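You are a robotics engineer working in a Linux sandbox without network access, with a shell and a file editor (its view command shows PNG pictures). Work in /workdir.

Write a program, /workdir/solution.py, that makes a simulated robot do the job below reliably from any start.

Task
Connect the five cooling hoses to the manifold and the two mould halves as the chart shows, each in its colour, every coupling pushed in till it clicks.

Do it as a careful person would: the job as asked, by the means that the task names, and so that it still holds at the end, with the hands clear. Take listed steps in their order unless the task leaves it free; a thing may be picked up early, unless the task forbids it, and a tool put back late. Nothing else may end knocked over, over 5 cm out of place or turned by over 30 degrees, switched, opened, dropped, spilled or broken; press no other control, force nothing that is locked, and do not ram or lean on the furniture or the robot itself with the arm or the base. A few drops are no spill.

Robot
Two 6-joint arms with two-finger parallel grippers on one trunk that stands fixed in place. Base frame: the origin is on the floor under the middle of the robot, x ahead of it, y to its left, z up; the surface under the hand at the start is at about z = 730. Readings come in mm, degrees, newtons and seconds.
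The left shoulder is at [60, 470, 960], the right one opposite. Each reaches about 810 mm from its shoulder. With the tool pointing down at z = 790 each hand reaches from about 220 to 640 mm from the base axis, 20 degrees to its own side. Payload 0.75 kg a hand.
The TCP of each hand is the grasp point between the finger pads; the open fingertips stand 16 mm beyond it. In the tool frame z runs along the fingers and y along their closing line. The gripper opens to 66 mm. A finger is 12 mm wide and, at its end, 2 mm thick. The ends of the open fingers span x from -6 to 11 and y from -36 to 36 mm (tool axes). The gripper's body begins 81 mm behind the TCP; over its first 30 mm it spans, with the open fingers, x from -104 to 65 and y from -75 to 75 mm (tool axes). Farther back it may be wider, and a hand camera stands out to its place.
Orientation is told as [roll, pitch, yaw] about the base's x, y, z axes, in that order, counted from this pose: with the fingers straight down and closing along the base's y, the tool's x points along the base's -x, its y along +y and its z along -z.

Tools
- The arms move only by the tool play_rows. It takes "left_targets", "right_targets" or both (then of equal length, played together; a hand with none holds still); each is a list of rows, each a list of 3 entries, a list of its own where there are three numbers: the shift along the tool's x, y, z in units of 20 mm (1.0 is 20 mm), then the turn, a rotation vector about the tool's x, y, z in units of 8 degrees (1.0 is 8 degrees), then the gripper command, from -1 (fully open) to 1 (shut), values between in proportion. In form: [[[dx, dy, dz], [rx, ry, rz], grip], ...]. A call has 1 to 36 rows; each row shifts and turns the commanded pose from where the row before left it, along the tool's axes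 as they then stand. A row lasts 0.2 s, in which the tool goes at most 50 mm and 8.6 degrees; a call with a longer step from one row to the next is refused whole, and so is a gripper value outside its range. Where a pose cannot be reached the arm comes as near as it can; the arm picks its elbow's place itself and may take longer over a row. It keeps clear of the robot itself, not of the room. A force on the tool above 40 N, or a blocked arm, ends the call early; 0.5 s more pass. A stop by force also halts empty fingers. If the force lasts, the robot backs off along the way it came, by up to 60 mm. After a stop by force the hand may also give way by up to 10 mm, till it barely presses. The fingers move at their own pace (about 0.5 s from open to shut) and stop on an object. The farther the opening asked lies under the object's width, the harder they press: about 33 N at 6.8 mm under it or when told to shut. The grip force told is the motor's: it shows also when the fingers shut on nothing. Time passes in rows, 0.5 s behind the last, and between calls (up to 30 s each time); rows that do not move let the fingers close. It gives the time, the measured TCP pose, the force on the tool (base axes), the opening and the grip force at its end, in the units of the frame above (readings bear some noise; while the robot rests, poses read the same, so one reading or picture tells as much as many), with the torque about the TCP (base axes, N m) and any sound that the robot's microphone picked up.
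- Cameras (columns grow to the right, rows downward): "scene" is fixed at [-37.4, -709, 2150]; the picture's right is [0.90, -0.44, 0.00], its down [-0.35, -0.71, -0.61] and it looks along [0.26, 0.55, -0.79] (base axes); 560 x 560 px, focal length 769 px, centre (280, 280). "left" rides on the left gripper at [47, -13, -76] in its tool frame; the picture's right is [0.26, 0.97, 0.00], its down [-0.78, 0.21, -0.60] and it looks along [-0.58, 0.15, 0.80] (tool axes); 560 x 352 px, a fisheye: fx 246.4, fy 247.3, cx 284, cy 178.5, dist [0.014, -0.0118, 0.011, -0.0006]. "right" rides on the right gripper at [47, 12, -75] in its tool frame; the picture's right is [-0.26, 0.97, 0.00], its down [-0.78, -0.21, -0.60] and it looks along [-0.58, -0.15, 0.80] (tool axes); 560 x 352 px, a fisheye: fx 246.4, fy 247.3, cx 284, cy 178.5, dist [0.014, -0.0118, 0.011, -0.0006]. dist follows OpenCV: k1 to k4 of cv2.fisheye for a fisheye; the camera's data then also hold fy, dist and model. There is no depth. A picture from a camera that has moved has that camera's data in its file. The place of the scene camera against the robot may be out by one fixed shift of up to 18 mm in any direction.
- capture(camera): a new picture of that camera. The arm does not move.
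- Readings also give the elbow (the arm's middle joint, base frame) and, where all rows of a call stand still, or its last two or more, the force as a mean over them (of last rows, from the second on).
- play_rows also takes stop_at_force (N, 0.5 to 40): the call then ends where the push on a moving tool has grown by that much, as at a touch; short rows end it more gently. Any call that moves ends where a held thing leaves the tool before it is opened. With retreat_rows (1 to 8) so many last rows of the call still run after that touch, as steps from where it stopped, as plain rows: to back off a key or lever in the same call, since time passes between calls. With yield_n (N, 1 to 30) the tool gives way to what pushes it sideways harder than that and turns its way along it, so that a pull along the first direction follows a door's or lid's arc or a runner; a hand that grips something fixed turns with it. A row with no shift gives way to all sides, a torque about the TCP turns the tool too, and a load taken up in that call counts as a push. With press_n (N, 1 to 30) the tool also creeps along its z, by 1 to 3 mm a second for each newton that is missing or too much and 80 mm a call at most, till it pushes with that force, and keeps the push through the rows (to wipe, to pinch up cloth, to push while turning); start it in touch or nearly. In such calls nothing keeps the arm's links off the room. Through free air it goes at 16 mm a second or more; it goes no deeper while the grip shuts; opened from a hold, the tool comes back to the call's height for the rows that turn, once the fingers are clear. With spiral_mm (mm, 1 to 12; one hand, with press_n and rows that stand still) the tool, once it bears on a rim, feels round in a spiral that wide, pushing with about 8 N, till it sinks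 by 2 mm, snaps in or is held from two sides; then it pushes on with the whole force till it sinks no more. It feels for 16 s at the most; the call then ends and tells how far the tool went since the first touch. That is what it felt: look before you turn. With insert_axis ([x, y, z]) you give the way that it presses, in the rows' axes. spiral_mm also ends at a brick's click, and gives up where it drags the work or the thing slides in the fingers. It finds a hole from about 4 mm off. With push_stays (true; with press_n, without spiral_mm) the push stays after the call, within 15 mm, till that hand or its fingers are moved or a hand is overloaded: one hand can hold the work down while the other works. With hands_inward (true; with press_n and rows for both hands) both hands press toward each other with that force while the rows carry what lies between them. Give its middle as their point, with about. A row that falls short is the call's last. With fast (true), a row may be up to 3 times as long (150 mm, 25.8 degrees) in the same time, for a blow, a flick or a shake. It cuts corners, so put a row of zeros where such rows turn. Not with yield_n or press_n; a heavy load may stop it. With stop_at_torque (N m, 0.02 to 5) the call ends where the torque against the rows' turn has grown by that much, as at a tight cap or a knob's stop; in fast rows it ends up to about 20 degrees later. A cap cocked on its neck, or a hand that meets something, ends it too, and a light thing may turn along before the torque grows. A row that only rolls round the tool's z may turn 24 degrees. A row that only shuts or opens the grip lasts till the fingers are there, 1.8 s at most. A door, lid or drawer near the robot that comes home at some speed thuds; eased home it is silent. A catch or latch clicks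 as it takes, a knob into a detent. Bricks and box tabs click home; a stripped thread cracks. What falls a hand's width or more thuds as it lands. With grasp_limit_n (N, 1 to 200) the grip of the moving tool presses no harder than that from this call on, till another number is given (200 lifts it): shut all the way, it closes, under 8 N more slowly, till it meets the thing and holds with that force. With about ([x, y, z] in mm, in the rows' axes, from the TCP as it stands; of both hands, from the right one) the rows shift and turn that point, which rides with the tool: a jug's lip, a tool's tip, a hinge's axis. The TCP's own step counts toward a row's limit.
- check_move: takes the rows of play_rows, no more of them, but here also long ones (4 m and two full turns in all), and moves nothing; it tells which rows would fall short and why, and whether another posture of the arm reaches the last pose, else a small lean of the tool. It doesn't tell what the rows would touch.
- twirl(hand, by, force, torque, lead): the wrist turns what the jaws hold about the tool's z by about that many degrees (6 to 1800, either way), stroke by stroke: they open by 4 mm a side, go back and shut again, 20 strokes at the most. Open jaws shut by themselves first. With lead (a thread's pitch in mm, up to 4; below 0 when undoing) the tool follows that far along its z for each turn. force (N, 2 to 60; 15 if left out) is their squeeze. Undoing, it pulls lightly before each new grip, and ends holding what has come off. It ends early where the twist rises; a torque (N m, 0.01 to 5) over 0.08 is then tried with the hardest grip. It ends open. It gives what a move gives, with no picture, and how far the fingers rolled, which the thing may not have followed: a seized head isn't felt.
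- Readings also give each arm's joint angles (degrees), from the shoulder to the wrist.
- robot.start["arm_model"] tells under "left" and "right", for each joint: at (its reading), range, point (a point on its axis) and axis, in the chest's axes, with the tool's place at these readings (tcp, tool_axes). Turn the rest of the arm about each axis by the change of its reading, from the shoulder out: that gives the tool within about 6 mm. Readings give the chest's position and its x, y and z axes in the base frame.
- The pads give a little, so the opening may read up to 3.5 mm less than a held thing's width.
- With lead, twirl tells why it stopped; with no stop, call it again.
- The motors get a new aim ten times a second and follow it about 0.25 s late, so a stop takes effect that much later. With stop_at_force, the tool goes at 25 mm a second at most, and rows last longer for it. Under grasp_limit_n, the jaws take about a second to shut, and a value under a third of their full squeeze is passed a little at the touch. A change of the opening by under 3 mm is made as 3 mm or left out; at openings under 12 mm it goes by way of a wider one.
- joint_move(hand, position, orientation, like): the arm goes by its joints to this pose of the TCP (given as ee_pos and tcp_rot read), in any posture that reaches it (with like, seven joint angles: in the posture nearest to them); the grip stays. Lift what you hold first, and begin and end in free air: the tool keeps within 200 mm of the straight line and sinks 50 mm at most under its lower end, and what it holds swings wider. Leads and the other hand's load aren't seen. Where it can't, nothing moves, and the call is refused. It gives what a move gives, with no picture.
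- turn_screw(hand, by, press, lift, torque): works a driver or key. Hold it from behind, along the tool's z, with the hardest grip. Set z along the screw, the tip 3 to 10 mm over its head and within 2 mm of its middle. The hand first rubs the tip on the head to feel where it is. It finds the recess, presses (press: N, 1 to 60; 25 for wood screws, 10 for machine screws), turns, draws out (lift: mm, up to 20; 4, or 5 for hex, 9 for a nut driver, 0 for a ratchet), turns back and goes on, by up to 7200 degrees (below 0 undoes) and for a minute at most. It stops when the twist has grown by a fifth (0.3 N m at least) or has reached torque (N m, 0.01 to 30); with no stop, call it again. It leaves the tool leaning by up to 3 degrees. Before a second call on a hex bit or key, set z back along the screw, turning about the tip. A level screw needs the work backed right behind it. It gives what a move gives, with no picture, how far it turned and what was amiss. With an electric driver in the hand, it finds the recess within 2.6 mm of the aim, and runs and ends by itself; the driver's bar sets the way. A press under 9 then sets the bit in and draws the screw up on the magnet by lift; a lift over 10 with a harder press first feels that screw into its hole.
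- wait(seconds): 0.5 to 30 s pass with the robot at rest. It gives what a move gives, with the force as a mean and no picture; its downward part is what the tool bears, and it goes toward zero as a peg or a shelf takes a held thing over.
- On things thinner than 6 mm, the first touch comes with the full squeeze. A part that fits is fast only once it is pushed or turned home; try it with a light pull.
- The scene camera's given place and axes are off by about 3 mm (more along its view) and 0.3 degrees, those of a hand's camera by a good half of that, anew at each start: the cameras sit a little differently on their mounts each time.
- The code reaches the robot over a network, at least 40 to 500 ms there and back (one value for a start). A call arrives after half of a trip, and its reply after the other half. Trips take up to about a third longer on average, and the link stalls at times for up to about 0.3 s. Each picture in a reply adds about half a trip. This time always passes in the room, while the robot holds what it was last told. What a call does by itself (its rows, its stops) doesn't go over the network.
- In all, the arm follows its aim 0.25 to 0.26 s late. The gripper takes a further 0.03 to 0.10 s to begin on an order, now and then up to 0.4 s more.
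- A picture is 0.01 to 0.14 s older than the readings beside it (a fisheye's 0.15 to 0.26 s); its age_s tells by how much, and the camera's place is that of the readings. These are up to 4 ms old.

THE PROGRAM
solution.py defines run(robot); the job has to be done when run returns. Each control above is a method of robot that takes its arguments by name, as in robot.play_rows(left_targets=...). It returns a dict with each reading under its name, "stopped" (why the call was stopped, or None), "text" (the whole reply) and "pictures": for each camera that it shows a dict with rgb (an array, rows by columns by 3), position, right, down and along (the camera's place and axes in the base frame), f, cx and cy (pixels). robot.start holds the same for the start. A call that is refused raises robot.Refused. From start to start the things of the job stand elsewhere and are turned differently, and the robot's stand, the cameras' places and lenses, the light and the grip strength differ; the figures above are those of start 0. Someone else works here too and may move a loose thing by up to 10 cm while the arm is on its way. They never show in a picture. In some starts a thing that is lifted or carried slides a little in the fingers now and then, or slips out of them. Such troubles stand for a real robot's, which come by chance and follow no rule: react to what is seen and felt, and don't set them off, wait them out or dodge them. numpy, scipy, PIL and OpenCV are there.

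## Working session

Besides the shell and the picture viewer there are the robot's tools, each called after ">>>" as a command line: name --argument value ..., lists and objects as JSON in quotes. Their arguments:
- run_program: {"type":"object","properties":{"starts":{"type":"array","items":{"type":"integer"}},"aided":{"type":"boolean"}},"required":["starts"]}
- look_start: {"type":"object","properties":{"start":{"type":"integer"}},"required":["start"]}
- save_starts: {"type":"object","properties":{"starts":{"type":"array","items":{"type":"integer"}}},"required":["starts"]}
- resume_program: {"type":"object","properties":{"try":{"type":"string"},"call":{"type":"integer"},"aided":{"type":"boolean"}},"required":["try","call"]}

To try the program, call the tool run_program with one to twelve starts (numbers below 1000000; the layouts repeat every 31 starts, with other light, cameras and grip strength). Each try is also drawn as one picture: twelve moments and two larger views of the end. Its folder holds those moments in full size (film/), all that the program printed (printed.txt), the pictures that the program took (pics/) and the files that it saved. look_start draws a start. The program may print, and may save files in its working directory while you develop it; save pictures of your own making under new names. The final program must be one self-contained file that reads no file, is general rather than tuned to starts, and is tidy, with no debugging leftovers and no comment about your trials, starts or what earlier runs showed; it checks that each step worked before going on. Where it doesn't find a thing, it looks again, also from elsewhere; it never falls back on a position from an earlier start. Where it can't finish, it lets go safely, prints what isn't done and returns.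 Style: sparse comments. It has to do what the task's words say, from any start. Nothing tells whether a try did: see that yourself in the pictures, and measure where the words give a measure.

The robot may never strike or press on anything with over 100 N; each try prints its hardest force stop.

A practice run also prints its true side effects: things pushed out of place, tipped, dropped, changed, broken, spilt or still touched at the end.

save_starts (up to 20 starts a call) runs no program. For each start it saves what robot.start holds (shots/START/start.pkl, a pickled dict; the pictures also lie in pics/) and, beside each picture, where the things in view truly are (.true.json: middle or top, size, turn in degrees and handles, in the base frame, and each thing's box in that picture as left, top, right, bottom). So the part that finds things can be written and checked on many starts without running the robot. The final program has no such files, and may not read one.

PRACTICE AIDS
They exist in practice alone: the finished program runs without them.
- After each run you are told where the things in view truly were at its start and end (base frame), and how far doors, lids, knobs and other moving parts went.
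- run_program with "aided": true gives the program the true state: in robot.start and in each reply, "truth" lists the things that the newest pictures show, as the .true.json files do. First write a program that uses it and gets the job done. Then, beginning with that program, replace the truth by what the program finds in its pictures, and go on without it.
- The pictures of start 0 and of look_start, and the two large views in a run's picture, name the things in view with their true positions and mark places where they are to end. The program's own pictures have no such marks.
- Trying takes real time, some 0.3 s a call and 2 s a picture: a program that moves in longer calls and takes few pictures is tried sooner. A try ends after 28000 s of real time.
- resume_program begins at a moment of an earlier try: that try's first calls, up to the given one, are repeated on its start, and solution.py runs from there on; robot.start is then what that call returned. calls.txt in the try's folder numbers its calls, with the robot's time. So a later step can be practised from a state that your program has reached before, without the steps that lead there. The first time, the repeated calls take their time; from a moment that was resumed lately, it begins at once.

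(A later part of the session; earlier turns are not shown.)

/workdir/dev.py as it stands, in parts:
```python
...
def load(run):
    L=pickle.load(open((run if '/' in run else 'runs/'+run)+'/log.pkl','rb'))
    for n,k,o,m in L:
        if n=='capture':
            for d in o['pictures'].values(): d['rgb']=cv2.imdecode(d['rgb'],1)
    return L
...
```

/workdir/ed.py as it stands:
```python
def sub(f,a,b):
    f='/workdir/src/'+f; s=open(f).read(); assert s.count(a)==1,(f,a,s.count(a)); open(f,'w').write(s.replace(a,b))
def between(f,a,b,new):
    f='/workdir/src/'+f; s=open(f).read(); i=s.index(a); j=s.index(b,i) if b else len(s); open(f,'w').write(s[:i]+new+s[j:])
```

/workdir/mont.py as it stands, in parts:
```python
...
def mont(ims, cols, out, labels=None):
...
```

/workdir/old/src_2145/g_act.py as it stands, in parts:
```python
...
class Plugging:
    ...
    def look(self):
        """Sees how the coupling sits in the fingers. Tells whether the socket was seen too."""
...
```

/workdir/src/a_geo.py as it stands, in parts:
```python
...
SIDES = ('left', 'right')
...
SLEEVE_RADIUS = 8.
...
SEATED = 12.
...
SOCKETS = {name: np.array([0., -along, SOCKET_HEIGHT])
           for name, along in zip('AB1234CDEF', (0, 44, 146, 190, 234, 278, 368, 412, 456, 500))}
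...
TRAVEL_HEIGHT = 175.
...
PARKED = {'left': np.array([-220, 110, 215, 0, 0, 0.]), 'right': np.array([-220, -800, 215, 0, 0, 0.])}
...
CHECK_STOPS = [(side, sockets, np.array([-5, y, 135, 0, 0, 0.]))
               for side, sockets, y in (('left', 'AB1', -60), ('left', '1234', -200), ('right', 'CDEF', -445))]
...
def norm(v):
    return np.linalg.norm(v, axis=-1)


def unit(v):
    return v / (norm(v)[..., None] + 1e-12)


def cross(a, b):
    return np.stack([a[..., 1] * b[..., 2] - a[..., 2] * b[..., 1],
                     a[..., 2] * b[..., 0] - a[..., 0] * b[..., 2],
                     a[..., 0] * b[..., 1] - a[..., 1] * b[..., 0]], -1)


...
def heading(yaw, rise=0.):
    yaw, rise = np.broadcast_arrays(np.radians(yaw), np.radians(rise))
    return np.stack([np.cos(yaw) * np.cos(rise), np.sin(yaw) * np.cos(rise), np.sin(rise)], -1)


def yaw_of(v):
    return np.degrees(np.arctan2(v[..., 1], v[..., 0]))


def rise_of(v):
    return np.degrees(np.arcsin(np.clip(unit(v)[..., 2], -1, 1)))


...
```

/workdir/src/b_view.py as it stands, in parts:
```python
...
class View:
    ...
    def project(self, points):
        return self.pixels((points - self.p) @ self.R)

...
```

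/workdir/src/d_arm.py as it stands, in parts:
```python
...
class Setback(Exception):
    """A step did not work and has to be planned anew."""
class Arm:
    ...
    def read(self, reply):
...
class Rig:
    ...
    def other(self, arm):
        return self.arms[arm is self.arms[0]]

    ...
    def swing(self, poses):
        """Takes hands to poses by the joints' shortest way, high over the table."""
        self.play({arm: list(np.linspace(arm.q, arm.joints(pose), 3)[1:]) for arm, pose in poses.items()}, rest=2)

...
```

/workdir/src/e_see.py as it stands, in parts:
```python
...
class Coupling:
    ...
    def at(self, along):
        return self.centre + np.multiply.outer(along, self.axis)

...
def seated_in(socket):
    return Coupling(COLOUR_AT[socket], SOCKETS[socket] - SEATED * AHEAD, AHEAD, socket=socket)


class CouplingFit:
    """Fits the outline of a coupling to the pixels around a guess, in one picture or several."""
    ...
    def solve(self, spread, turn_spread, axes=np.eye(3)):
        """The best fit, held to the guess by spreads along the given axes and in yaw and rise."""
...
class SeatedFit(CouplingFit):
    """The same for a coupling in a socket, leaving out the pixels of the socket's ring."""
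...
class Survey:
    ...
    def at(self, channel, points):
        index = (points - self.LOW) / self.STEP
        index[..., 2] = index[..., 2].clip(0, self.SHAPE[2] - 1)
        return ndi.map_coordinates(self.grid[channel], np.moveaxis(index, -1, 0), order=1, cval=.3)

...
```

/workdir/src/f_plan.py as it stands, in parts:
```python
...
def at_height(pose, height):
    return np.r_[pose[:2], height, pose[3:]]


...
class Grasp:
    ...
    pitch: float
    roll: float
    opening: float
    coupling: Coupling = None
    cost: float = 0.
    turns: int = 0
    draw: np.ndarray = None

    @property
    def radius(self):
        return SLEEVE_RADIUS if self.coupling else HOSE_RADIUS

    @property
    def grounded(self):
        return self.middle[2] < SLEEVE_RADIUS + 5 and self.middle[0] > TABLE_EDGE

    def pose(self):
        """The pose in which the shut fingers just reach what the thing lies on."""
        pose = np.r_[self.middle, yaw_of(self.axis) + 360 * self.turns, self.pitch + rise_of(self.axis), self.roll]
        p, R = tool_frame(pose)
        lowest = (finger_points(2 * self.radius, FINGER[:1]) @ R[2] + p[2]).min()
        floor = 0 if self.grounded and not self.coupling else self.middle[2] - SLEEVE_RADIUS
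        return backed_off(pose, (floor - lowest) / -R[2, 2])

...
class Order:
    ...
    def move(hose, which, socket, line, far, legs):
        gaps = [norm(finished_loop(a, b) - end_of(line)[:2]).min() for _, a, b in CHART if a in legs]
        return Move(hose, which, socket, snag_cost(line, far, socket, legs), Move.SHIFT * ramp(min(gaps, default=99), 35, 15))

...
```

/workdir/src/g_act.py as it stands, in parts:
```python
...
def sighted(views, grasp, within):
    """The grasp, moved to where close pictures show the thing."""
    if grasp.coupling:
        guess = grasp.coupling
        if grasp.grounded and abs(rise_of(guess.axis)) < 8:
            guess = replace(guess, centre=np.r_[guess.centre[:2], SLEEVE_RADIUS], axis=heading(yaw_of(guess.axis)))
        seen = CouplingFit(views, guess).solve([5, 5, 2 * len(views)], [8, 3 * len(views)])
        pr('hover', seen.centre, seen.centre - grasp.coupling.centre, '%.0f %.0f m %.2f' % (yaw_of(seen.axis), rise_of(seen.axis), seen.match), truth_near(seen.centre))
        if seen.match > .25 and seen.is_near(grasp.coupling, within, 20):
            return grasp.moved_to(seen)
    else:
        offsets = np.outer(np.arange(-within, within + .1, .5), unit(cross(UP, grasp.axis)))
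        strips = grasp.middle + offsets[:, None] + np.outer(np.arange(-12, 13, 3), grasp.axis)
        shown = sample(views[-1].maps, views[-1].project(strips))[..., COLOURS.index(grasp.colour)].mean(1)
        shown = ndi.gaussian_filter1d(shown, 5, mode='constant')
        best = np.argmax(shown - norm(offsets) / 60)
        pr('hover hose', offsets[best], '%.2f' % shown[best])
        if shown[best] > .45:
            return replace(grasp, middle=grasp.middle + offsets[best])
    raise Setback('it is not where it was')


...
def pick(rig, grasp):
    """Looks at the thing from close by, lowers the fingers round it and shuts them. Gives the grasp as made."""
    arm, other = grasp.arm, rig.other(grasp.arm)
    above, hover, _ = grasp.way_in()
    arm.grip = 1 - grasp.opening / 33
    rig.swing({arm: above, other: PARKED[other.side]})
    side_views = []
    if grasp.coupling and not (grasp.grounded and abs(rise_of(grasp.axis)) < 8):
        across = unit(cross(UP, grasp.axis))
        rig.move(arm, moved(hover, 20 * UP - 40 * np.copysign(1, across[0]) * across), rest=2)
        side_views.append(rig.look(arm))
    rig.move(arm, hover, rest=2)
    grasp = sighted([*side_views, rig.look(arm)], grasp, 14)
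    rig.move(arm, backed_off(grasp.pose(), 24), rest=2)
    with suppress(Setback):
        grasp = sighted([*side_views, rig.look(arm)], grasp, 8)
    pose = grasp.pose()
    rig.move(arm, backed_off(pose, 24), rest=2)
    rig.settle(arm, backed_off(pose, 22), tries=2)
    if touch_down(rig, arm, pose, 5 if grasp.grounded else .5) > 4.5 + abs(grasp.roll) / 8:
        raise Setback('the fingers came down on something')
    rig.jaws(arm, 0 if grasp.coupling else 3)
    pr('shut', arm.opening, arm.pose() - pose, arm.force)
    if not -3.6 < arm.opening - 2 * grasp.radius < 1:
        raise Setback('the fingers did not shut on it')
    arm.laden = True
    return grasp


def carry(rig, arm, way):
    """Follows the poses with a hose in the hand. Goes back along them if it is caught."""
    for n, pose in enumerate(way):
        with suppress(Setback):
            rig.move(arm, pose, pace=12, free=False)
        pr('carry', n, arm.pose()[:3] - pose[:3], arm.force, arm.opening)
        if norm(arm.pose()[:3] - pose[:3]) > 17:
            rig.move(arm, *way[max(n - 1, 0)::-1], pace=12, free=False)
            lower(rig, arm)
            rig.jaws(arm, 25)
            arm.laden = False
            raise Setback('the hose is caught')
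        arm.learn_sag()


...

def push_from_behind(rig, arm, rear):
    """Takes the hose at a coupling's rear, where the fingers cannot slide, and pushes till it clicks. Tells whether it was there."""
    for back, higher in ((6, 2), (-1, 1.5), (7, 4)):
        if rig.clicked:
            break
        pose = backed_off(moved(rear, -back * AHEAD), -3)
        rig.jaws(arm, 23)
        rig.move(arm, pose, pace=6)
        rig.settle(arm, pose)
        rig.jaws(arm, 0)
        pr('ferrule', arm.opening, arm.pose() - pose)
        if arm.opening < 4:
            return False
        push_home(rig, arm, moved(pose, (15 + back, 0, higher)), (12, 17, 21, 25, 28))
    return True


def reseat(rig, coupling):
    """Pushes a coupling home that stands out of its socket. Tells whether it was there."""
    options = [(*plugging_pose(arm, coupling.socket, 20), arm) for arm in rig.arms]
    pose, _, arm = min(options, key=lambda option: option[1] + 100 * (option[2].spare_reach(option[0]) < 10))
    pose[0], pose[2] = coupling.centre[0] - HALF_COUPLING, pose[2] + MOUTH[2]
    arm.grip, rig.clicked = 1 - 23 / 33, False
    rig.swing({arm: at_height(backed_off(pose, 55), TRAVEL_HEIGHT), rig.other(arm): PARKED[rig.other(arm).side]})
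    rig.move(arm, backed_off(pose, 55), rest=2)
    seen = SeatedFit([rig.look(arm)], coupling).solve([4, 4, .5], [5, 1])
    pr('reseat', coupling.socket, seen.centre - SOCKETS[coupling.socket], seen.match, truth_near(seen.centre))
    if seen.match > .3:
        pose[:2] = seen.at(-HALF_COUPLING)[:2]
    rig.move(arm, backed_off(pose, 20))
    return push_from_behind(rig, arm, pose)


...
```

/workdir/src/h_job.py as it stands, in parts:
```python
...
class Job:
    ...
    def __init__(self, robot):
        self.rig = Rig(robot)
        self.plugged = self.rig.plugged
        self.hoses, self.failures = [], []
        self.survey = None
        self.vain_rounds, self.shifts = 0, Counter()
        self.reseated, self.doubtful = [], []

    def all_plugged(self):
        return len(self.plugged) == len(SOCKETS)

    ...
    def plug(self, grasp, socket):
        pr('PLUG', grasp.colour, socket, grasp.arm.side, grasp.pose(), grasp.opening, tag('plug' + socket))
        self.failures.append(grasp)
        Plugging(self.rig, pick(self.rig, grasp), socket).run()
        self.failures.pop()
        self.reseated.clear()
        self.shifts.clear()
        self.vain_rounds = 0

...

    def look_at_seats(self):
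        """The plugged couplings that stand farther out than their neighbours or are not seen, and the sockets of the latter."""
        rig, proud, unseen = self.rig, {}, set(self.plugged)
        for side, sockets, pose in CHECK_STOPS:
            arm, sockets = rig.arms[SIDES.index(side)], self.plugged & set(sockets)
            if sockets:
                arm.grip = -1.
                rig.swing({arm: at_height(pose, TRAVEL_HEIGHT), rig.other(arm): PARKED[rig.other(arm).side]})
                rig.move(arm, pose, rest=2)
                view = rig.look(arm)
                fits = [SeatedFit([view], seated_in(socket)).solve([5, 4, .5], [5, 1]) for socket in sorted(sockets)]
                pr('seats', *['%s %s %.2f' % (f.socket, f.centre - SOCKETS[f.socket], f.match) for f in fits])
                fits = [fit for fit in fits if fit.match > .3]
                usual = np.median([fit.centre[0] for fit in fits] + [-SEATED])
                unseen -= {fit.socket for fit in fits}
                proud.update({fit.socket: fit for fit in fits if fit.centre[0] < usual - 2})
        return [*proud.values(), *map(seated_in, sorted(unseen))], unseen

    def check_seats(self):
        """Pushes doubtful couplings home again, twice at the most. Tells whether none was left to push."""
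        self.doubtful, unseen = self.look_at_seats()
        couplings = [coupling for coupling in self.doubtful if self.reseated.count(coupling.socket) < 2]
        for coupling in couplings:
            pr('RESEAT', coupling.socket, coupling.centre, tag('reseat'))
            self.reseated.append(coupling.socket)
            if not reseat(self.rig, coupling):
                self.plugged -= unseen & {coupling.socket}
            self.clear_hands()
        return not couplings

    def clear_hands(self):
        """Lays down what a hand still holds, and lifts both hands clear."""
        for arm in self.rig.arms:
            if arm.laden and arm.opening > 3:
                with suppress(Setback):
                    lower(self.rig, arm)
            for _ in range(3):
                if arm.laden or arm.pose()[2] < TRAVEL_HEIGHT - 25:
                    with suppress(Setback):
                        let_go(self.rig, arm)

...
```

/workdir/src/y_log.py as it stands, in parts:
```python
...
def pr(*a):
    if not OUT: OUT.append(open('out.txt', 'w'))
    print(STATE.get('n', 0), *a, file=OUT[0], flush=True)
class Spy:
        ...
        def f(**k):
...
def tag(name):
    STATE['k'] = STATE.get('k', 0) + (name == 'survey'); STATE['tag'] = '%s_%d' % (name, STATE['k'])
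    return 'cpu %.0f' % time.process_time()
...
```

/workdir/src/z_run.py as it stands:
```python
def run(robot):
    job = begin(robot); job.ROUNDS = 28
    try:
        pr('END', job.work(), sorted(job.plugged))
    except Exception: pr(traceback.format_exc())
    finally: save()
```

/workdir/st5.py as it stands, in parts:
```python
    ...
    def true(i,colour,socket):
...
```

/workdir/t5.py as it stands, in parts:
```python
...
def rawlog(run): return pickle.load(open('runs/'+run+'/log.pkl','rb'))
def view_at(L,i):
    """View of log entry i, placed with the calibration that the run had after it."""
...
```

```bash
cd /workdir && cat > st14.py <<'EOF'
import sys,pickle,glob,re,numpy as np
np.set_printoptions(linewidth=220,suppress=True,precision=1)
SY=dict(zip('AB1234CDEF',(0,44,146,190,234,278,368,412,456,500)))
rows=[]; from collections import Counter; trans=Counter()
for pat in sys.argv[1:]:
  for run in sorted(glob.glob('runs/'+pat+'*')):
    L=pickle.load(open(run+'/log.pkl','rb')); x=L[-1][3]['cal']['x']; base=L[0][3]['base']
    org=np.array([min((461,511,561),key=lambda a:abs(a-x[0])),min((372,422),key=lambda a:abs(a-x[1])),775.])
    def depth(e,s):
        for t in e[2].get('truth') or []:
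            d=np.array(t.get('centre',[0,0,0]))-org+[0,SY[s],0]
            if t['name'].endswith('coupling') and np.linalg.norm(d+[16,0,0])<9: return int(d[0])
    last={}
    for e in L:
        for s in SY:
            d=depth(e,s); tg=e[3].get('tag') or ''
            if d is not None:
                if last.get(s) in(-14,-15) and d<last[s]: trans[(last[s],d,'own' if tg[:5]=='plug'+s else tg[:4])]+=1
                last[s]=d
    for l in open(run+'/out.txt'):
        w=l.split()
        if len(w)>2 and w[1]=='seats':
            F=[(s,float(v.split()[0]),float(m)) for s,v,m in re.findall(r'(\w) \[([^\]]*)\] ([\d.]+)',l)]
            if len(F)<3: continue
            for s,v,m in F:
                rows.append((s,depth(L[int(w[0])-base],s),v,v-np.median([f[1] for f in F]+[-12]),v-max(f[1] for f in F if f[0]!=s),run,w[0]))
print(trans)
for s in SY:
    for d in(-14,-15,-16):
        r=np.array([q[2:5] for q in rows if q[0]==s and q[1]==d])
        if len(r): print(s,d,len(r),'mean',r.mean(0),'sd',r.std(0),'min',r.min(0),'max',r.max(0))
EOF
python3 st14.py 029 030 031 033 035
```

```text
Counter({(-14, -15, 'shif'): 35, (-15, -16, 'shif'): 9, (-14, -15, 'plug'): 5, (-14, -15, 'own'): 4})
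A -14 29 mean [-12.6   0.1   0.1] sd [0.6 0.1 0.2] min [-14.4  -0.2  -0.3] max [-11.5   0.4   0.4]
A -15 8 mean [-13.5  -0.5  -0.7] sd [0.3 0.2 0.2] min [-13.9  -0.9  -1. ] max [-13.   -0.3  -0.4]
A -16 9 mean [-13.8  -0.9  -1.1] sd [0.1 0.3 0.2] min [-13.9  -1.1  -1.2] max [-13.7  -0.2  -0.4]
B -14 39 mean [-12.8  -0.1  -0.1] sd [0.6 0.2 0.3] min [-14.5  -0.5  -0.6] max [-11.8   0.4   0.8]
B -15 5 mean [-13.3  -0.1  -0.3] sd [0.2 0.1 0.2] min [-13.6  -0.3  -0.7] max [-13.1   0.    0. ]
B -16 2 mean [-14.4  -1.   -1.3] sd [0.1 0.1 0.2] min [-14.6  -1.2  -1.5] max [-14.3  -0.9  -1.1]
1 -14 75 mean [-12.7  -0.   -0. ] sd [0.5 0.2 0.2] min [-14.4  -0.4  -0.5] max [-11.6   0.3   0.7]
1 -15 12 mean [-13.4  -0.3  -0.6] sd [0.1 0.2 0.4] min [-13.6  -0.6  -0.9] max [-13.2   0.2   0.4]
2 -14 31 mean [-12.6   0.1  -0.3] sd [0.4 0.2 1.5] min [-14.2  -0.2  -8.5] max [-11.8   0.5   0.5]
2 -15 11 mean [-13.7  -0.6  -0.8] sd [0.4 0.4 0.4] min [-14.2  -1.2  -1.3] max [-13.   -0.2  -0.3]
3 -14 38 mean [-12.9  -0.2  -0.7] sd [0.4 0.2 1.9] min [-14.   -0.7  -9.2] max [-12.3   0.2   0.4]
3 -15 4 mean [-13.7  -0.8  -0.8] sd [0.9 0.2 0.1] min [-15.1  -0.9  -0.9] max [-12.7  -0.6  -0.6]
4 -14 29 mean [-13.   -0.2  -0.7] sd [0.4 0.3 1.7] min [-13.7  -1.1  -9.5] max [-12.2   0.4   0.4]
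4 -15 2 mean [-14.4  -1.3  -1.4] sd [0.8 0.3 0.4] min [-15.2  -1.6  -1.8] max [-13.7  -1.   -1. ]
C -14 54 mean [-12.5  -0.4  -1. ] sd [1.  0.6 0.5] min [-14.8  -2.   -2.3] max [-9.8  0.9  0. ]
C -15 10 mean [-14.6  -1.4  -2. ] sd [1.  0.5 0.7] min [-15.6  -1.8  -3.1] max [-12.6   0.   -0.9]
D -14 68 mean [-11.6   0.6   0.2] sd [1.1 0.5 1.7] min [-13.7  -0.3 -13.1] max [-7.5  1.7  2. ]
D -15 8 mean [-11.6   0.5   0.5] sd [0.6 0.2 0.4] min [-12.4   0.1   0. ] max [-10.5   0.7   1.3]
E -14 42 mean [-12.1   0.2  -0.6] sd [0.9 0.3 2. ] min [-13.5  -0.1 -13.1] max [-8.5  1.6  0.6]
E -15 25 mean [-11.8   0.   -0.8] sd [1.2 0.3 0.4] min [-13.9  -0.7  -2.1] max [-8.2  1.1 -0.3]
E -16 9 mean [-14.   -1.1  -1.8] sd [0.8 0.3 0.6] min [-15.3  -1.7  -3. ] max [-13.2  -0.7  -1.2]
F -14 53 mean [-12.7  -0.6  -1.3] sd [1.  0.3 0.4] min [-14.4  -1.3  -2.4] max [-9.2  0.  -0.2]
F -15 5 mean [-14.2  -1.2  -1.7] sd [1.2 0.6 0.2] min [-15.3  -1.8  -1.9] max [-12.   -0.1  -1.3]
F -16 2 mean [-14.4  -2.1  -2.5] sd [0.1 0.4 0.1] min [-14.5  -2.5  -2.6] max [-14.3  -1.7  -2.3]
```

```bash
cd /workdir && grep -h -B9 "SETBACK the fingers" runs/035_start*/out.txt | cut -c1-140
```

```text
305   option blue 0 1 -174 snags 12.7 cover 0.0 sequel 23.7 False
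305   option blue 0 1 -207 snags 0.0 cover 5.0 sequel 34.4 False
305 PLUG blue 2 left [-191.5 -124.7   13.5   93.    22.3   20. ] 30.0 cpu 82
308 hover [-188.5 -125.9   16. ] [ 4.3 -6.3  5.1] 93 -3 m 1.06 TRUE [-3.7  5.6 -8.8] tilt 90
310 hover [-184.8 -133.1   23.1] [ 3.7 -7.2  7.1] 96 -7 m 0.98 TRUE [ -7.4  12.7 -15.9] tilt 90
314 down 5.0 [ 1.6 -1.2  5.   0.   0.1  0.1] [ 1.  -1.3  2.3]
315 down 2.0 [ 0.6 -0.5  2.  -0.  -0.  -0. ] [ 1.5 -1.   2.1]
316 down -1.0 [-0.9  1.1 -1.1  0.   0.1  0.1] [ 1.6 -0.2  2.7]
317 shut 0.0 [-1.4  1.2 -0.3  0.   0.2  0.1] [-1.8  1.9  5.7]
317 SETBACK the fingers did not shut on it
--
250    yellow True E 0 m1.00 [-173.8 -299.1   13.9] 93 m1.06 
250    seated B [-14.   -0.2   1.1] 1.05 3 [-13.1  -0.9  -1.2] 0.78 E [-14.5   2.5   0.5] 1.05
250   option yellow 1 D -130 snags 0.0 cover 0.0 sequel 14.4 right 11.8
250 PLUG yellow D right [-173.5 -307.4   14.8   92.6   19.4   -7. ] 21.0 cpu 82
255 hover [-173.5 -302.    12.7] [ 0.3 -2.8 -1.2] 93 -1 m 1.06 TRUE [-1.6  7.4 -2.6] tilt 89
257 hover [-173.5 -301.4   12.4] [-0.   0.5 -0.4] 93 -2 m 1.06 TRUE [-1.6  6.9 -2.3] tilt 89
261 down 5.0 [-0.5  0.1  5.5  0.2  0.4 -0.1] [-4.  -8.4  4. ]
262 down 2.0 [ 0.2  1.4  4.9  0.2  0.5 -0.3] [-4.6 -9.   5.4]
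264 shut 0.0 [ 2.2  4.6  7.9  0.3  1.3 -0.9] [-1.1 -1.8  2.6]
264 SETBACK the fingers did not shut on it
--
83    yellow True E 0 m1.00 [-176.2 -272.1    6.9] 93 m1.06 
83    seated E [-10.7  -8.3  -8.3] 1.04
83   option yellow 1 D -128 snags 0.0 cover 0.0 sequel 12.7 right 15.8
83 PLUG yellow D right [-174.4 -282.6    9.7   93.2   36.6   20. ] 30.0 cpu 38
86 hover [-177.6 -283.5    2.8] [ -1.4 -11.3  -4.1] 94 -8 m 1.01 TRUE [-3.6  5.3  6.5] tilt 90
88 hover [-177.7 -278.5    1. ] [-0.1  5.  -1.8] 93 -7 m 0.92 TRUE [-3.5  0.3  8.2] tilt 90
93 down 5.0 [ 3.1 -0.1  8.6 -0.   0.6 -0.6] [1.8 0.5 0.4]
94 down 2.0 [ 1.7  0.8  9.8 -0.1  0.6 -0.3] [ -8.3 -11.8   2.7]
95 down -1.0 [ 0.5  2.1  9.9 -0.   0.7 -0.4] [-6.2 -8.4  1.7]
96 SETBACK the fingers came down on something
--
487   option blue 0 2 -201 snags 0.7 cover 0.0 sequel 37.2 False
487 PLUG blue 2 left [-178.   -63.4   13.1   84.2   21.7   14. ] 25.0 cpu 156
490 hover [-176.1  -62.3   14.6] [ 1.9 -3.8  3.4] 83 -4 m 1.06 TRUE [ 0.8 -0.9 -7.1] tilt 90
492 hover [-175.4  -68.6   20.5] [ 0.7 -6.2  5.9] 84 -9 m 1.06 TRUE [  0.1   5.3 -13. ] tilt 90
497 down 5.0 [ 3.1 -1.7  5.9 -0.1 -0.2 -0.5] [ 0.9 -1.1  4. ]
498 down 2.0 [ 2.8 -2.   3.   0.1 -0.3 -0.6] [ 1.9 -1.   4.1]
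499 down -1.0 [ 2.8 -1.7  1.  -0.1 -0.4 -0.8] [ 3.1 -1.1  4.2]
500 down -4.0 [ 2.9  0.6 -1.6 -0.1 -0.3 -0.8] [0.4 1.2 7.2]
501 shut 0.0 [ 2.9 -0.7  1.5  0.3 -0.5 -0.8] [ 0.9 -0.9 12.5]
501 SETBACK the fingers did not shut on it
--
579    seated B [-13.6   0.5  -0.6] 1.05 3 [-14.3   0.7   0. ] 0.82 C [-12.7   0.9  -0.5] 1.05 4 [-13.5  -0.1  -0.7] 0.91 F [-13.2  -0.3  -0
579   option blue 1 2 -166 snags 0.0 cover 0.0 sequel 0.0 left 7.0
579 PLUG blue 2 left [-190.4  -41.3   13.1   74.8   23.7   20. ] 30.0 cpu 179
582 hover [-188.2  -39.4   13.2] [ 1.8 -3.5  2.7] 77 -2 m 1.04 TRUE [ 1.2 -1.7 -5.7] tilt 90
584 hover [-187.2  -45.8   18.5] [ 1.  -6.3  5.4] 79 -5 m 1.06 TRUE [  0.2   4.7 -11.1] tilt 90
588 down 5.0 [ 0.9 -1.6  3.7  0.1  0.1 -0.1] [-0.4  0.2  2. ]
589 down 2.0 [ 0.2 -0.9  1.   0.1  0.1  0.1] [ 0.  -0.4  3.3]
590 down -1.0 [ 1.1  0.5 -1.   0.3  0.1 -0. ] [-0.4 -0.2  3. ]
591 shut 0.0 [ 1.2  1.1 -1.6  0.1  0.2 -0. ] [ 0.  -0.1  1.9]
591 SETBACK the fingers did not shut on it
--
450   option blue 1 A -183 snags 0.0 cover 0.0 sequel 14.0 left 10.1
450   option red 0 B -176 snags 0.0 cover 0.0 sequel 21.0 left 1.2
450   option blue 0 1 -183 snags 1.7 cover 0.0 sequel 26.0 False
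450   option red 1 3 -176 snags 5.3 cover 0.0 sequel 33.0 False
450 PLUG blue A left [-184.1 -111.7   10.3   93.6   16.9    0. ] 21.0 cpu 130
453 hover [-183.3 -109.8    5.7] [ 0.8  2.1 -5.2] 93 -4 m 1.06 TRUE [ 2.1 -1.5  3.3] tilt 84
455 hover [-183.5 -109.7    5.7] [-0.2  0.1  0.1] 93 -4 m 1.06 TRUE [ 2.2 -1.6  3.2] tilt 84
459 down 5.0 [ 2.1 -3.3  6.4 -0.2 -0.4 -0.2] [-0.1 -1.7 10.2]
460 down 2.0 [ 2.3 -3.3  6.1 -0.1 -0.4 -0.4] [-2.3 -1.5 17. ]
461 SETBACK the fingers came down on something
```

```bash
cd /workdir && cat > st15.py <<'EOF'
import sys,re,glob,numpy as np
np.set_printoptions(linewidth=220,suppress=True,precision=1)
n=lambda s:[float(x) for x in re.findall(r'-?\d+\.?\d*',s)]
R=[]
for pat in sys.argv[1:]:
  for run in sorted(glob.glob('runs/'+pat+'*')):
    cur=None
    for l in open(run+'/out.txt'):
        w=l.split()
        if len(w)<3: continue
        if w[1] in('PLUG','SHIFT'): cur=dict(run=run[5:],c=w[2],call=int(w[0]),pose=n(l.split('[')[1])[:6],h=[]); R.append(cur)
        if w[1]=='hover' and w[2]!='hose' and 'TRUE' in l: cur['h'].append(n(l))
        if w[1]=='SETBACK' and cur: cur['sb']=' '.join(w[2:]); cur=None
R=[r for r in R if r['h']]
one=[r for r in R if r['h'][0][0]-r['call']<=3 or (r['h'][0][0]-r['call']==5 and 0)]
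print(len(R),len(one))
for r in R:
    h=r['h']; a=h[0]; b=h[-1]; sz=a[3]-a[6]
    if abs(b[12])>3.5 : print(r['run'],r['call'],r['c'],'calls',int(a[0]-r['call']),'roll',r['pose'][5],'survey z %.1f'%sz,'hover z',[q[3] for q in h],'rise',[q[8] for q in h],'m',[q[9] for q in h],'true z %.1f tilt %d'%(b[3]+b[12],b[13]-90),r.get('sb',''))
EOF
python3 st15.py 029 030 031 033 035
```

```text
355 306
029_start50 463 red calls 3 roll 0.0 survey z 10.3 hover z [7.9, 18.6] rise [1.0, 3.0] m [0.5, 0.33] true z 7.6 tilt 0 it is not where it was
029_start50 491 red calls 3 roll 7.0 survey z 10.1 hover z [7.2, 18.2] rise [1.0, 3.0] m [0.71, 0.42] true z 7.4 tilt 0 it is not where it was
029_start50 519 red calls 3 roll -7.0 survey z 9.9 hover z [7.4, 19.9] rise [1.0, 3.0] m [0.59, 0.37] true z 7.5 tilt 0 it is not where it was
029_start50 547 red calls 3 roll 0.0 survey z 10.2 hover z [7.1, 19.6] rise [1.0, 3.0] m [0.57, 0.38] true z 7.4 tilt 0 it is not where it was
029_start54 290 blue calls 3 roll -7.0 survey z 10.3 hover z [6.0, 5.5] rise [-1.0, -0.0] m [1.06, 1.06] true z 9.5 tilt -3 the fingers came down on something
029_start68 348 yellow calls 3 roll 20.0 survey z 10.1 hover z [11.6, 11.9] rise [-1.0, -0.0] m [1.03, 0.96] true z 8.2 tilt 0 
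030_start33 587 red calls 3 roll 20.0 survey z 9.8 hover z [12.8, 13.2] rise [2.0, 2.0] m [0.47, 0.73] true z 7.3 tilt 0 the fingers did not shut on it
030_start33 699 red calls 3 roll 7.0 survey z 11.3 hover z [14.2, 14.7] rise [2.0, -0.0] m [0.79, 0.76] true z 7.4 tilt 0 
030_start42 176 red calls 3 roll -7.0 survey z 10.7 hover z [7.2, 7.2] rise [0.0, -0.0] m [1.06, 1.06] true z 10.9 tilt 0 
030_start42 751 blue calls 3 roll 0.0 survey z 11.5 hover z [6.9, 6.8] rise [1.0, 1.0] m [1.06, 1.06] true z 10.6 tilt 0 
030_start50 262 red calls 3 roll 0.0 survey z 10.6 hover z [8.1, 19.8] rise [1.0, 3.0] m [0.41, 0.46] true z 6.8 tilt 0 
030_start68 109 yellow calls 5 roll 20.0 survey z 10.2 hover z [12.2, 12.3] rise [-9.0, -9.0] m [1.07, 1.07] true z 8.3 tilt -8 
031_start32 191 red calls 3 roll 20.0 survey z 10.3 hover z [12.5, 14.2] rise [-3.0, -5.0] m [1.06, 1.06] true z 7.8 tilt -1 the fingers did not shut on it
031_start32 218 red calls 3 roll 14.0 survey z 10.3 hover z [12.7, 13.6] rise [-4.0, -4.0] m [1.06, 1.06] true z 7.5 tilt -2 the fingers did not shut on it
031_start52 808 blue calls 3 roll -14.0 survey z 8.8 hover z [6.1, 6.3] rise [1.0, 2.0] m [1.06, 1.06] true z 9.9 tilt 0 
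031_start55 96 blue calls 3 roll -20.0 survey z 7.9 hover z [11.7, 11.5] rise [1.0, 1.0] m [0.91, 0.79] true z 7.0 tilt 0 
031_start55 276 yellow calls 5 roll 0.0 survey z 12.9 hover z [12.3, 13.2] rise [-17.0, -17.0] m [1.07, 1.07] true z 9.4 tilt -19 
033_start39 87 yellow calls 3 roll 0.0 survey z 9.3 hover z [6.0, 6.6] rise [-4.0, -4.0] m [1.06, 1.06] true z 10.8 tilt -8 the fingers came down on something
035_start51 305 blue calls 3 roll 20.0 survey z 10.9 hover z [16.0, 23.1] rise [-3.0, -7.0] m [1.06, 0.98] true z 7.2 tilt 0 the fingers did not shut on it
035_start56 295 blue calls 3 roll 0.0 survey z 9.4 hover z [7.5, 7.8] rise [0.0, 1.0] m [1.06, 1.06] true z 4.1 tilt 0 
035_start56 377 yellow calls 5 roll 7.0 survey z 16.8 hover z [16.9, 16.5] rise [-29.0, -29.0] m [1.07, 1.06] true z 11.1 tilt -28 
035_start56 493 yellow calls 5 roll -7.0 survey z 33.3 hover z [33.1, 33.6] rise [-14.0, -14.0] m [1.07, 1.07] true z 29.1 tilt -15 
035_start57 287 yellow calls 3 roll -20.0 survey z 11.9 hover z [8.3, 7.1] rise [-1.0, -1.0] m [1.06, 1.05] true z 11.1 tilt -4 
035_start61 83 yellow calls 3 roll 20.0 survey z 6.9 hover z [2.8, 1.0] rise [-8.0, -7.0] m [1.01, 0.92] true z 9.2 tilt 0 the fingers came down on something
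035_start61 487 blue calls 3 roll 14.0 survey z 11.2 hover z [14.6, 20.5] rise [-4.0, -9.0] m [1.06, 1.06] true z 7.5 tilt 0 the fingers did not shut on it
035_start61 579 blue calls 3 roll 20.0 survey z 10.5 hover z [13.2, 18.5] rise [-2.0, -5.0] m [1.04, 1.06] true z 7.4 tilt 0 the fingers did not shut on it
```

```bash
cd /workdir && cat > t26.py <<'EOF'
exec(open('t5.py').read().split("if __name__")[0])
ims=[];names=[]
for a in sys.argv[1:]:
    run,c,colour=a.split(':'); L=rawlog(run); v=view_at(L,int(c)); cal=v.cal
    l=[l for l in open('runs/%s/out.txt'%run) if l.startswith(c+' hover')][0]; n=[float(x) for x in re.findall(r'-?\d+\.?\d*',l)]
    est=np.array(n[1:4]); true=est+n[10:13]; g=Coupling(colour,np.r_[true[:2],8],heading(n[7]))
    F=CouplingFit([v],g); fits=[F.solve([5,5,s],[8,t]) for s,t in((2,3),(.3,1))]
    print(a,*['%s rise %.0f yaw %.0f m %.2f'%(f.centre-true,rise_of(f.axis),yaw_of(f.axis),f.match) for f in fits])
    u=v.project(g.centre).astype(int); w=np.s_[max(u[1]-60,0):u[1]+60,u[0]-55:u[0]+55]; k=4; o=np.array([u[0]-55,max(u[1]-60,0)])
    im=cv2.resize(np.clip(v.rgb[...,::-1]*1.3,0,255).astype(np.uint8)[w],None,fx=k,fy=k,interpolation=cv2.INTER_NEAREST)
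    im[cv2.resize(v.free[w].astype(np.uint8),None,fx=k,fy=k)==0]//=2
    for cp,col in zip(fits,((255,0,255),(0,255,0))):
        side=unit(cross(cp.axis,cp.centre-v.p))
        for b,f,r,_ in CouplingFit.PARTS:
            q=((v.project(np.array([cp.at(b)+r*side,cp.at(f)+r*side,cp.at(f)-r*side,cp.at(b)-r*side]))-o+.5)*k).astype(np.int32); cv2.polylines(im,[q],True,col,1)
    ims.append(im); names.append(a)
mont(ims,3,'v/a.png',names)
EOF
python3 t26.py 035_start51:308:blue 035_start51:310:blue 035_start61:492:blue 035_start61:584:blue 035_start61:88:yellow 031_start32:196:red
```

```text
035_start51:308:blue [ 3.8 -5.8  9.1] rise -3 yaw 93 m 1.06 [0.1 1.9 1. ] rise 0 yaw 91 m 1.06
035_start51:310:blue [ 4.5 -7.   9.9] rise -4 yaw 94 m 1.04 [0.  1.6 1.1] rise 0 yaw 91 m 1.06
035_start61:492:blue [-1.1 -1.1  8.8] rise -7 yaw 81 m 1.05 [-2.6  6.5  0.7] rise -1 yaw 81 m 1.06
035_start61:584:blue [-0.7 -1.8  8.4] rise -4 yaw 78 m 1.06 [-2.3  6.6  0.9] rise -0 yaw 75 m 1.06
035_start61:88:yellow [ 3.8 -1.8 -6.8] rise -6 yaw 92 m 1.06 [ 4.2 -5.2 -1.4] rise -1 yaw 93 m 0.42
031_start32:196:red [ 1.3 -4.8  5.2] rise -4 yaw 78 m 1.06 [0.  0.6 0.4] rise -0 yaw 77 m 1.06
```

View /workdir/v/a.png

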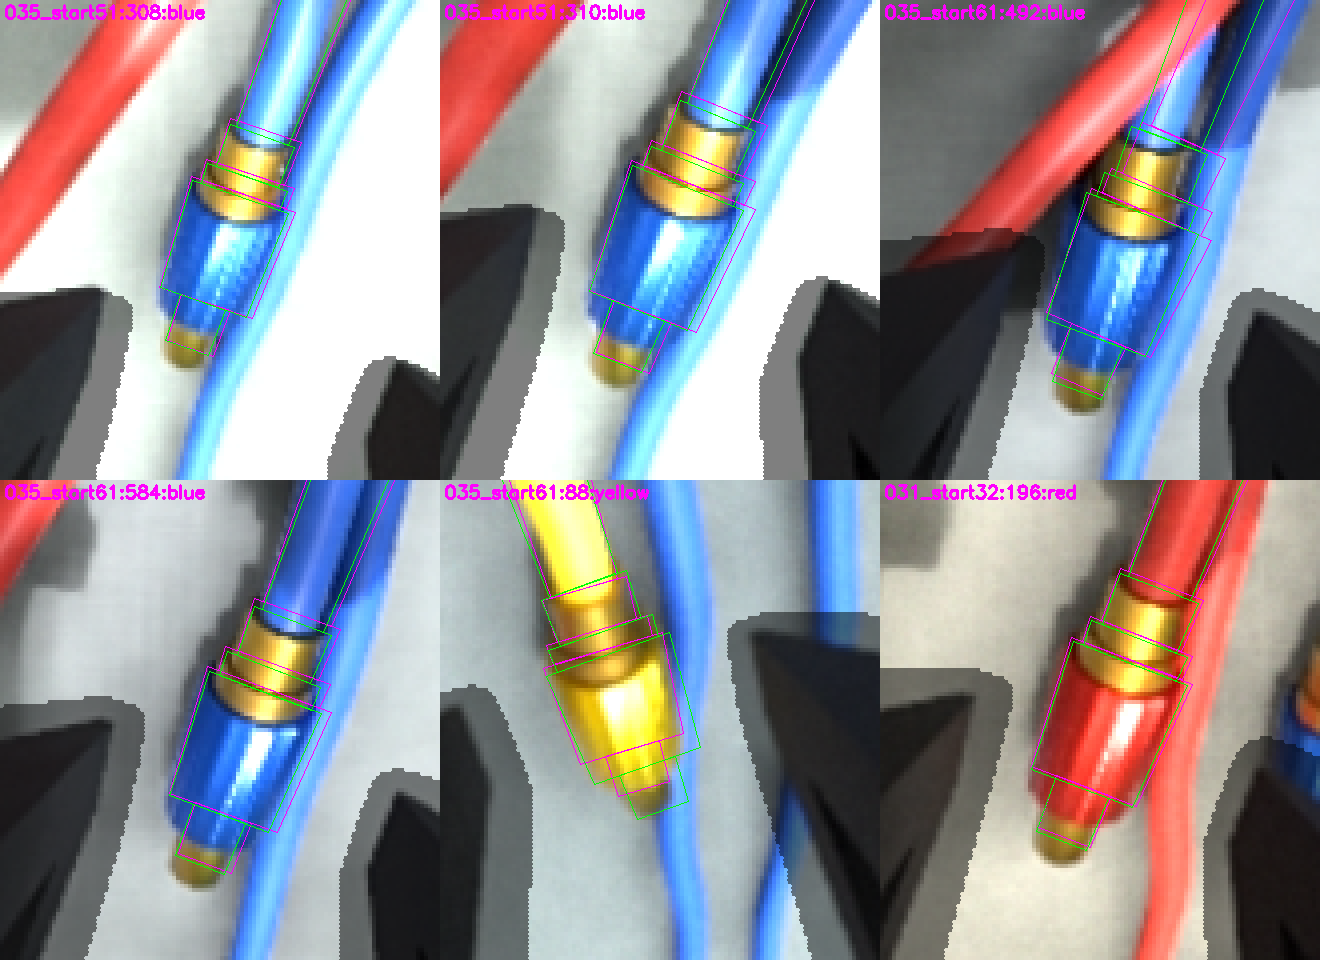

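```bash
cd /workdir && cat > e1.py <<'EOF'
exec(open('/workdir/ed.py').read())
sub('f_plan.py','''    def pose(self):
        """The pose in which the shut''','''    @property
    def flat(self):
        return self.grounded and abs(rise_of(self.axis)) < 8

    def pose(self):
        """The pose in which the shut''')
sub('g_act.py',"""        if grasp.grounded and abs(rise_of(guess.axis)) < 8:
""","""        if grasp.flat:
""")
sub('g_act.py',"""        seen = CouplingFit(views, guess).solve([5, 5, 2 * len(views)], [8, 3 * len(views)])
""","""        fit = CouplingFit(views, guess)
        seen = fit.solve([5, 5, 2 * len(views)], [8, 3 * len(views)])
        # A hose of its colour alongside makes a coupling seem larger, and so higher.
        if grasp.flat and abs(seen.centre[2] - SLEEVE_RADIUS) > 3.5:
            seen = fit.solve([5, 5, .3], [8, 1])
""")
sub('g_act.py',"if grasp.coupling and not (grasp.grounded and abs(rise_of(grasp.axis)) < 8):","if grasp.coupling and not grasp.flat:")
sub('g_act.py',"""        if norm(arm.pose()[:3] - pose[:3]) > 17:
""","""        if arm.opening < 3:
            raise Setback('the hose slipped out')
        if norm(arm.pose()[:3] - pose[:3]) > 17:
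""")
sub('g_act.py',"def push_from_behind(rig, arm, rear):","def push_from_behind(rig, arm, rear, tries=3):")
sub('g_act.py',"for back, higher in ((6, 2), (-1, 1.5), (7, 4)):","for back, higher in ((6, 2), (-1, 1.5), (7, 4))[:tries]:")
sub('g_act.py',"def reseat(rig, coupling):","def reseat(rig, coupling, tries):")
sub('g_act.py',"    return push_from_behind(rig, arm, pose)\n","    return push_from_behind(rig, arm, pose, tries)\n")
between('h_job.py',"    def look_at_seats(self):","    def clear_hands(self):",'''    def look_at_seats(self):
        """How much farther out than its neighbours each plugged coupling stands; endless if it is not seen."""
        rig, seats = self.rig, {socket: (seated_in(socket), np.inf) for socket in sorted(self.plugged)}
        for side, sockets, pose in CHECK_STOPS:
            arm, sockets = rig.arms[SIDES.index(side)], self.plugged & set(sockets)
            if sockets:
                arm.grip = -1.
                rig.swing({arm: at_height(pose, TRAVEL_HEIGHT), rig.other(arm): PARKED[rig.other(arm).side]})
                rig.move(arm, pose, rest=2)
                view = rig.look(arm)
                fits = [SeatedFit([view], seated_in(socket)).solve([5, 4, .5], [5, 1]) for socket in sorted(sockets)]
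                pr('seats', *['%s %s %.2f' % (f.socket, f.centre - SOCKETS[f.socket], f.match) for f in fits])
                fits = [fit for fit in fits if fit.match > .3]
                usual = np.median([fit.centre[0] for fit in fits] + [-SEATED])
                seats.update({fit.socket: (fit, usual - fit.centre[0]) for fit in fits})
        return dict(seats.values())

    def check_seats(self):
        """Pushes couplings home again that stand out, at the end also those that do by a little. Tells whether none was due."""
        seats = self.look_at_seats()
        self.doubtful = [coupling.socket for coupling, out in seats.items() if out > 2]
        due = [coupling for coupling, out in seats.items()
               if self.reseats[coupling.socket] < (2 if out > 2 else out > .6 and self.all_plugged())]
        for coupling in due:
            pr('RESEAT', coupling.socket, coupling.centre, '%.1f' % seats[coupling], tag('reseat'))
            self.reseats[coupling.socket] += 1
            if not reseat(self.rig, coupling, 3 if seats[coupling] > 2 else 1) and seats[coupling] == np.inf:
                self.plugged.remove(coupling.socket)
            self.clear_hands()
        return not due

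''')
sub('h_job.py',"self.reseated, self.doubtful = [], []","self.reseats, self.doubtful = Counter(), []")
sub('h_job.py',"self.reseated.clear()","self.reseats.clear()")
EOF
python3 e1.py; sh mk.sh src/z_run.py; grep -n "reseated" src/*.py; cat ev.sh
```

```text
grep -E "^[0-9]+ (survey|PLUG|SHIFT|SETBACK|RESEAT|END)" runs/$1/out.txt | sed 's/  */ /g;s/\[ /[/g;s/ cpu.*//;s/survey \([0-9]*\).*/#\1/' | awk '/#/{printf "\n%s ", $2; next} {printf "%s | ", $0}' | cut -c1-250; echo
```

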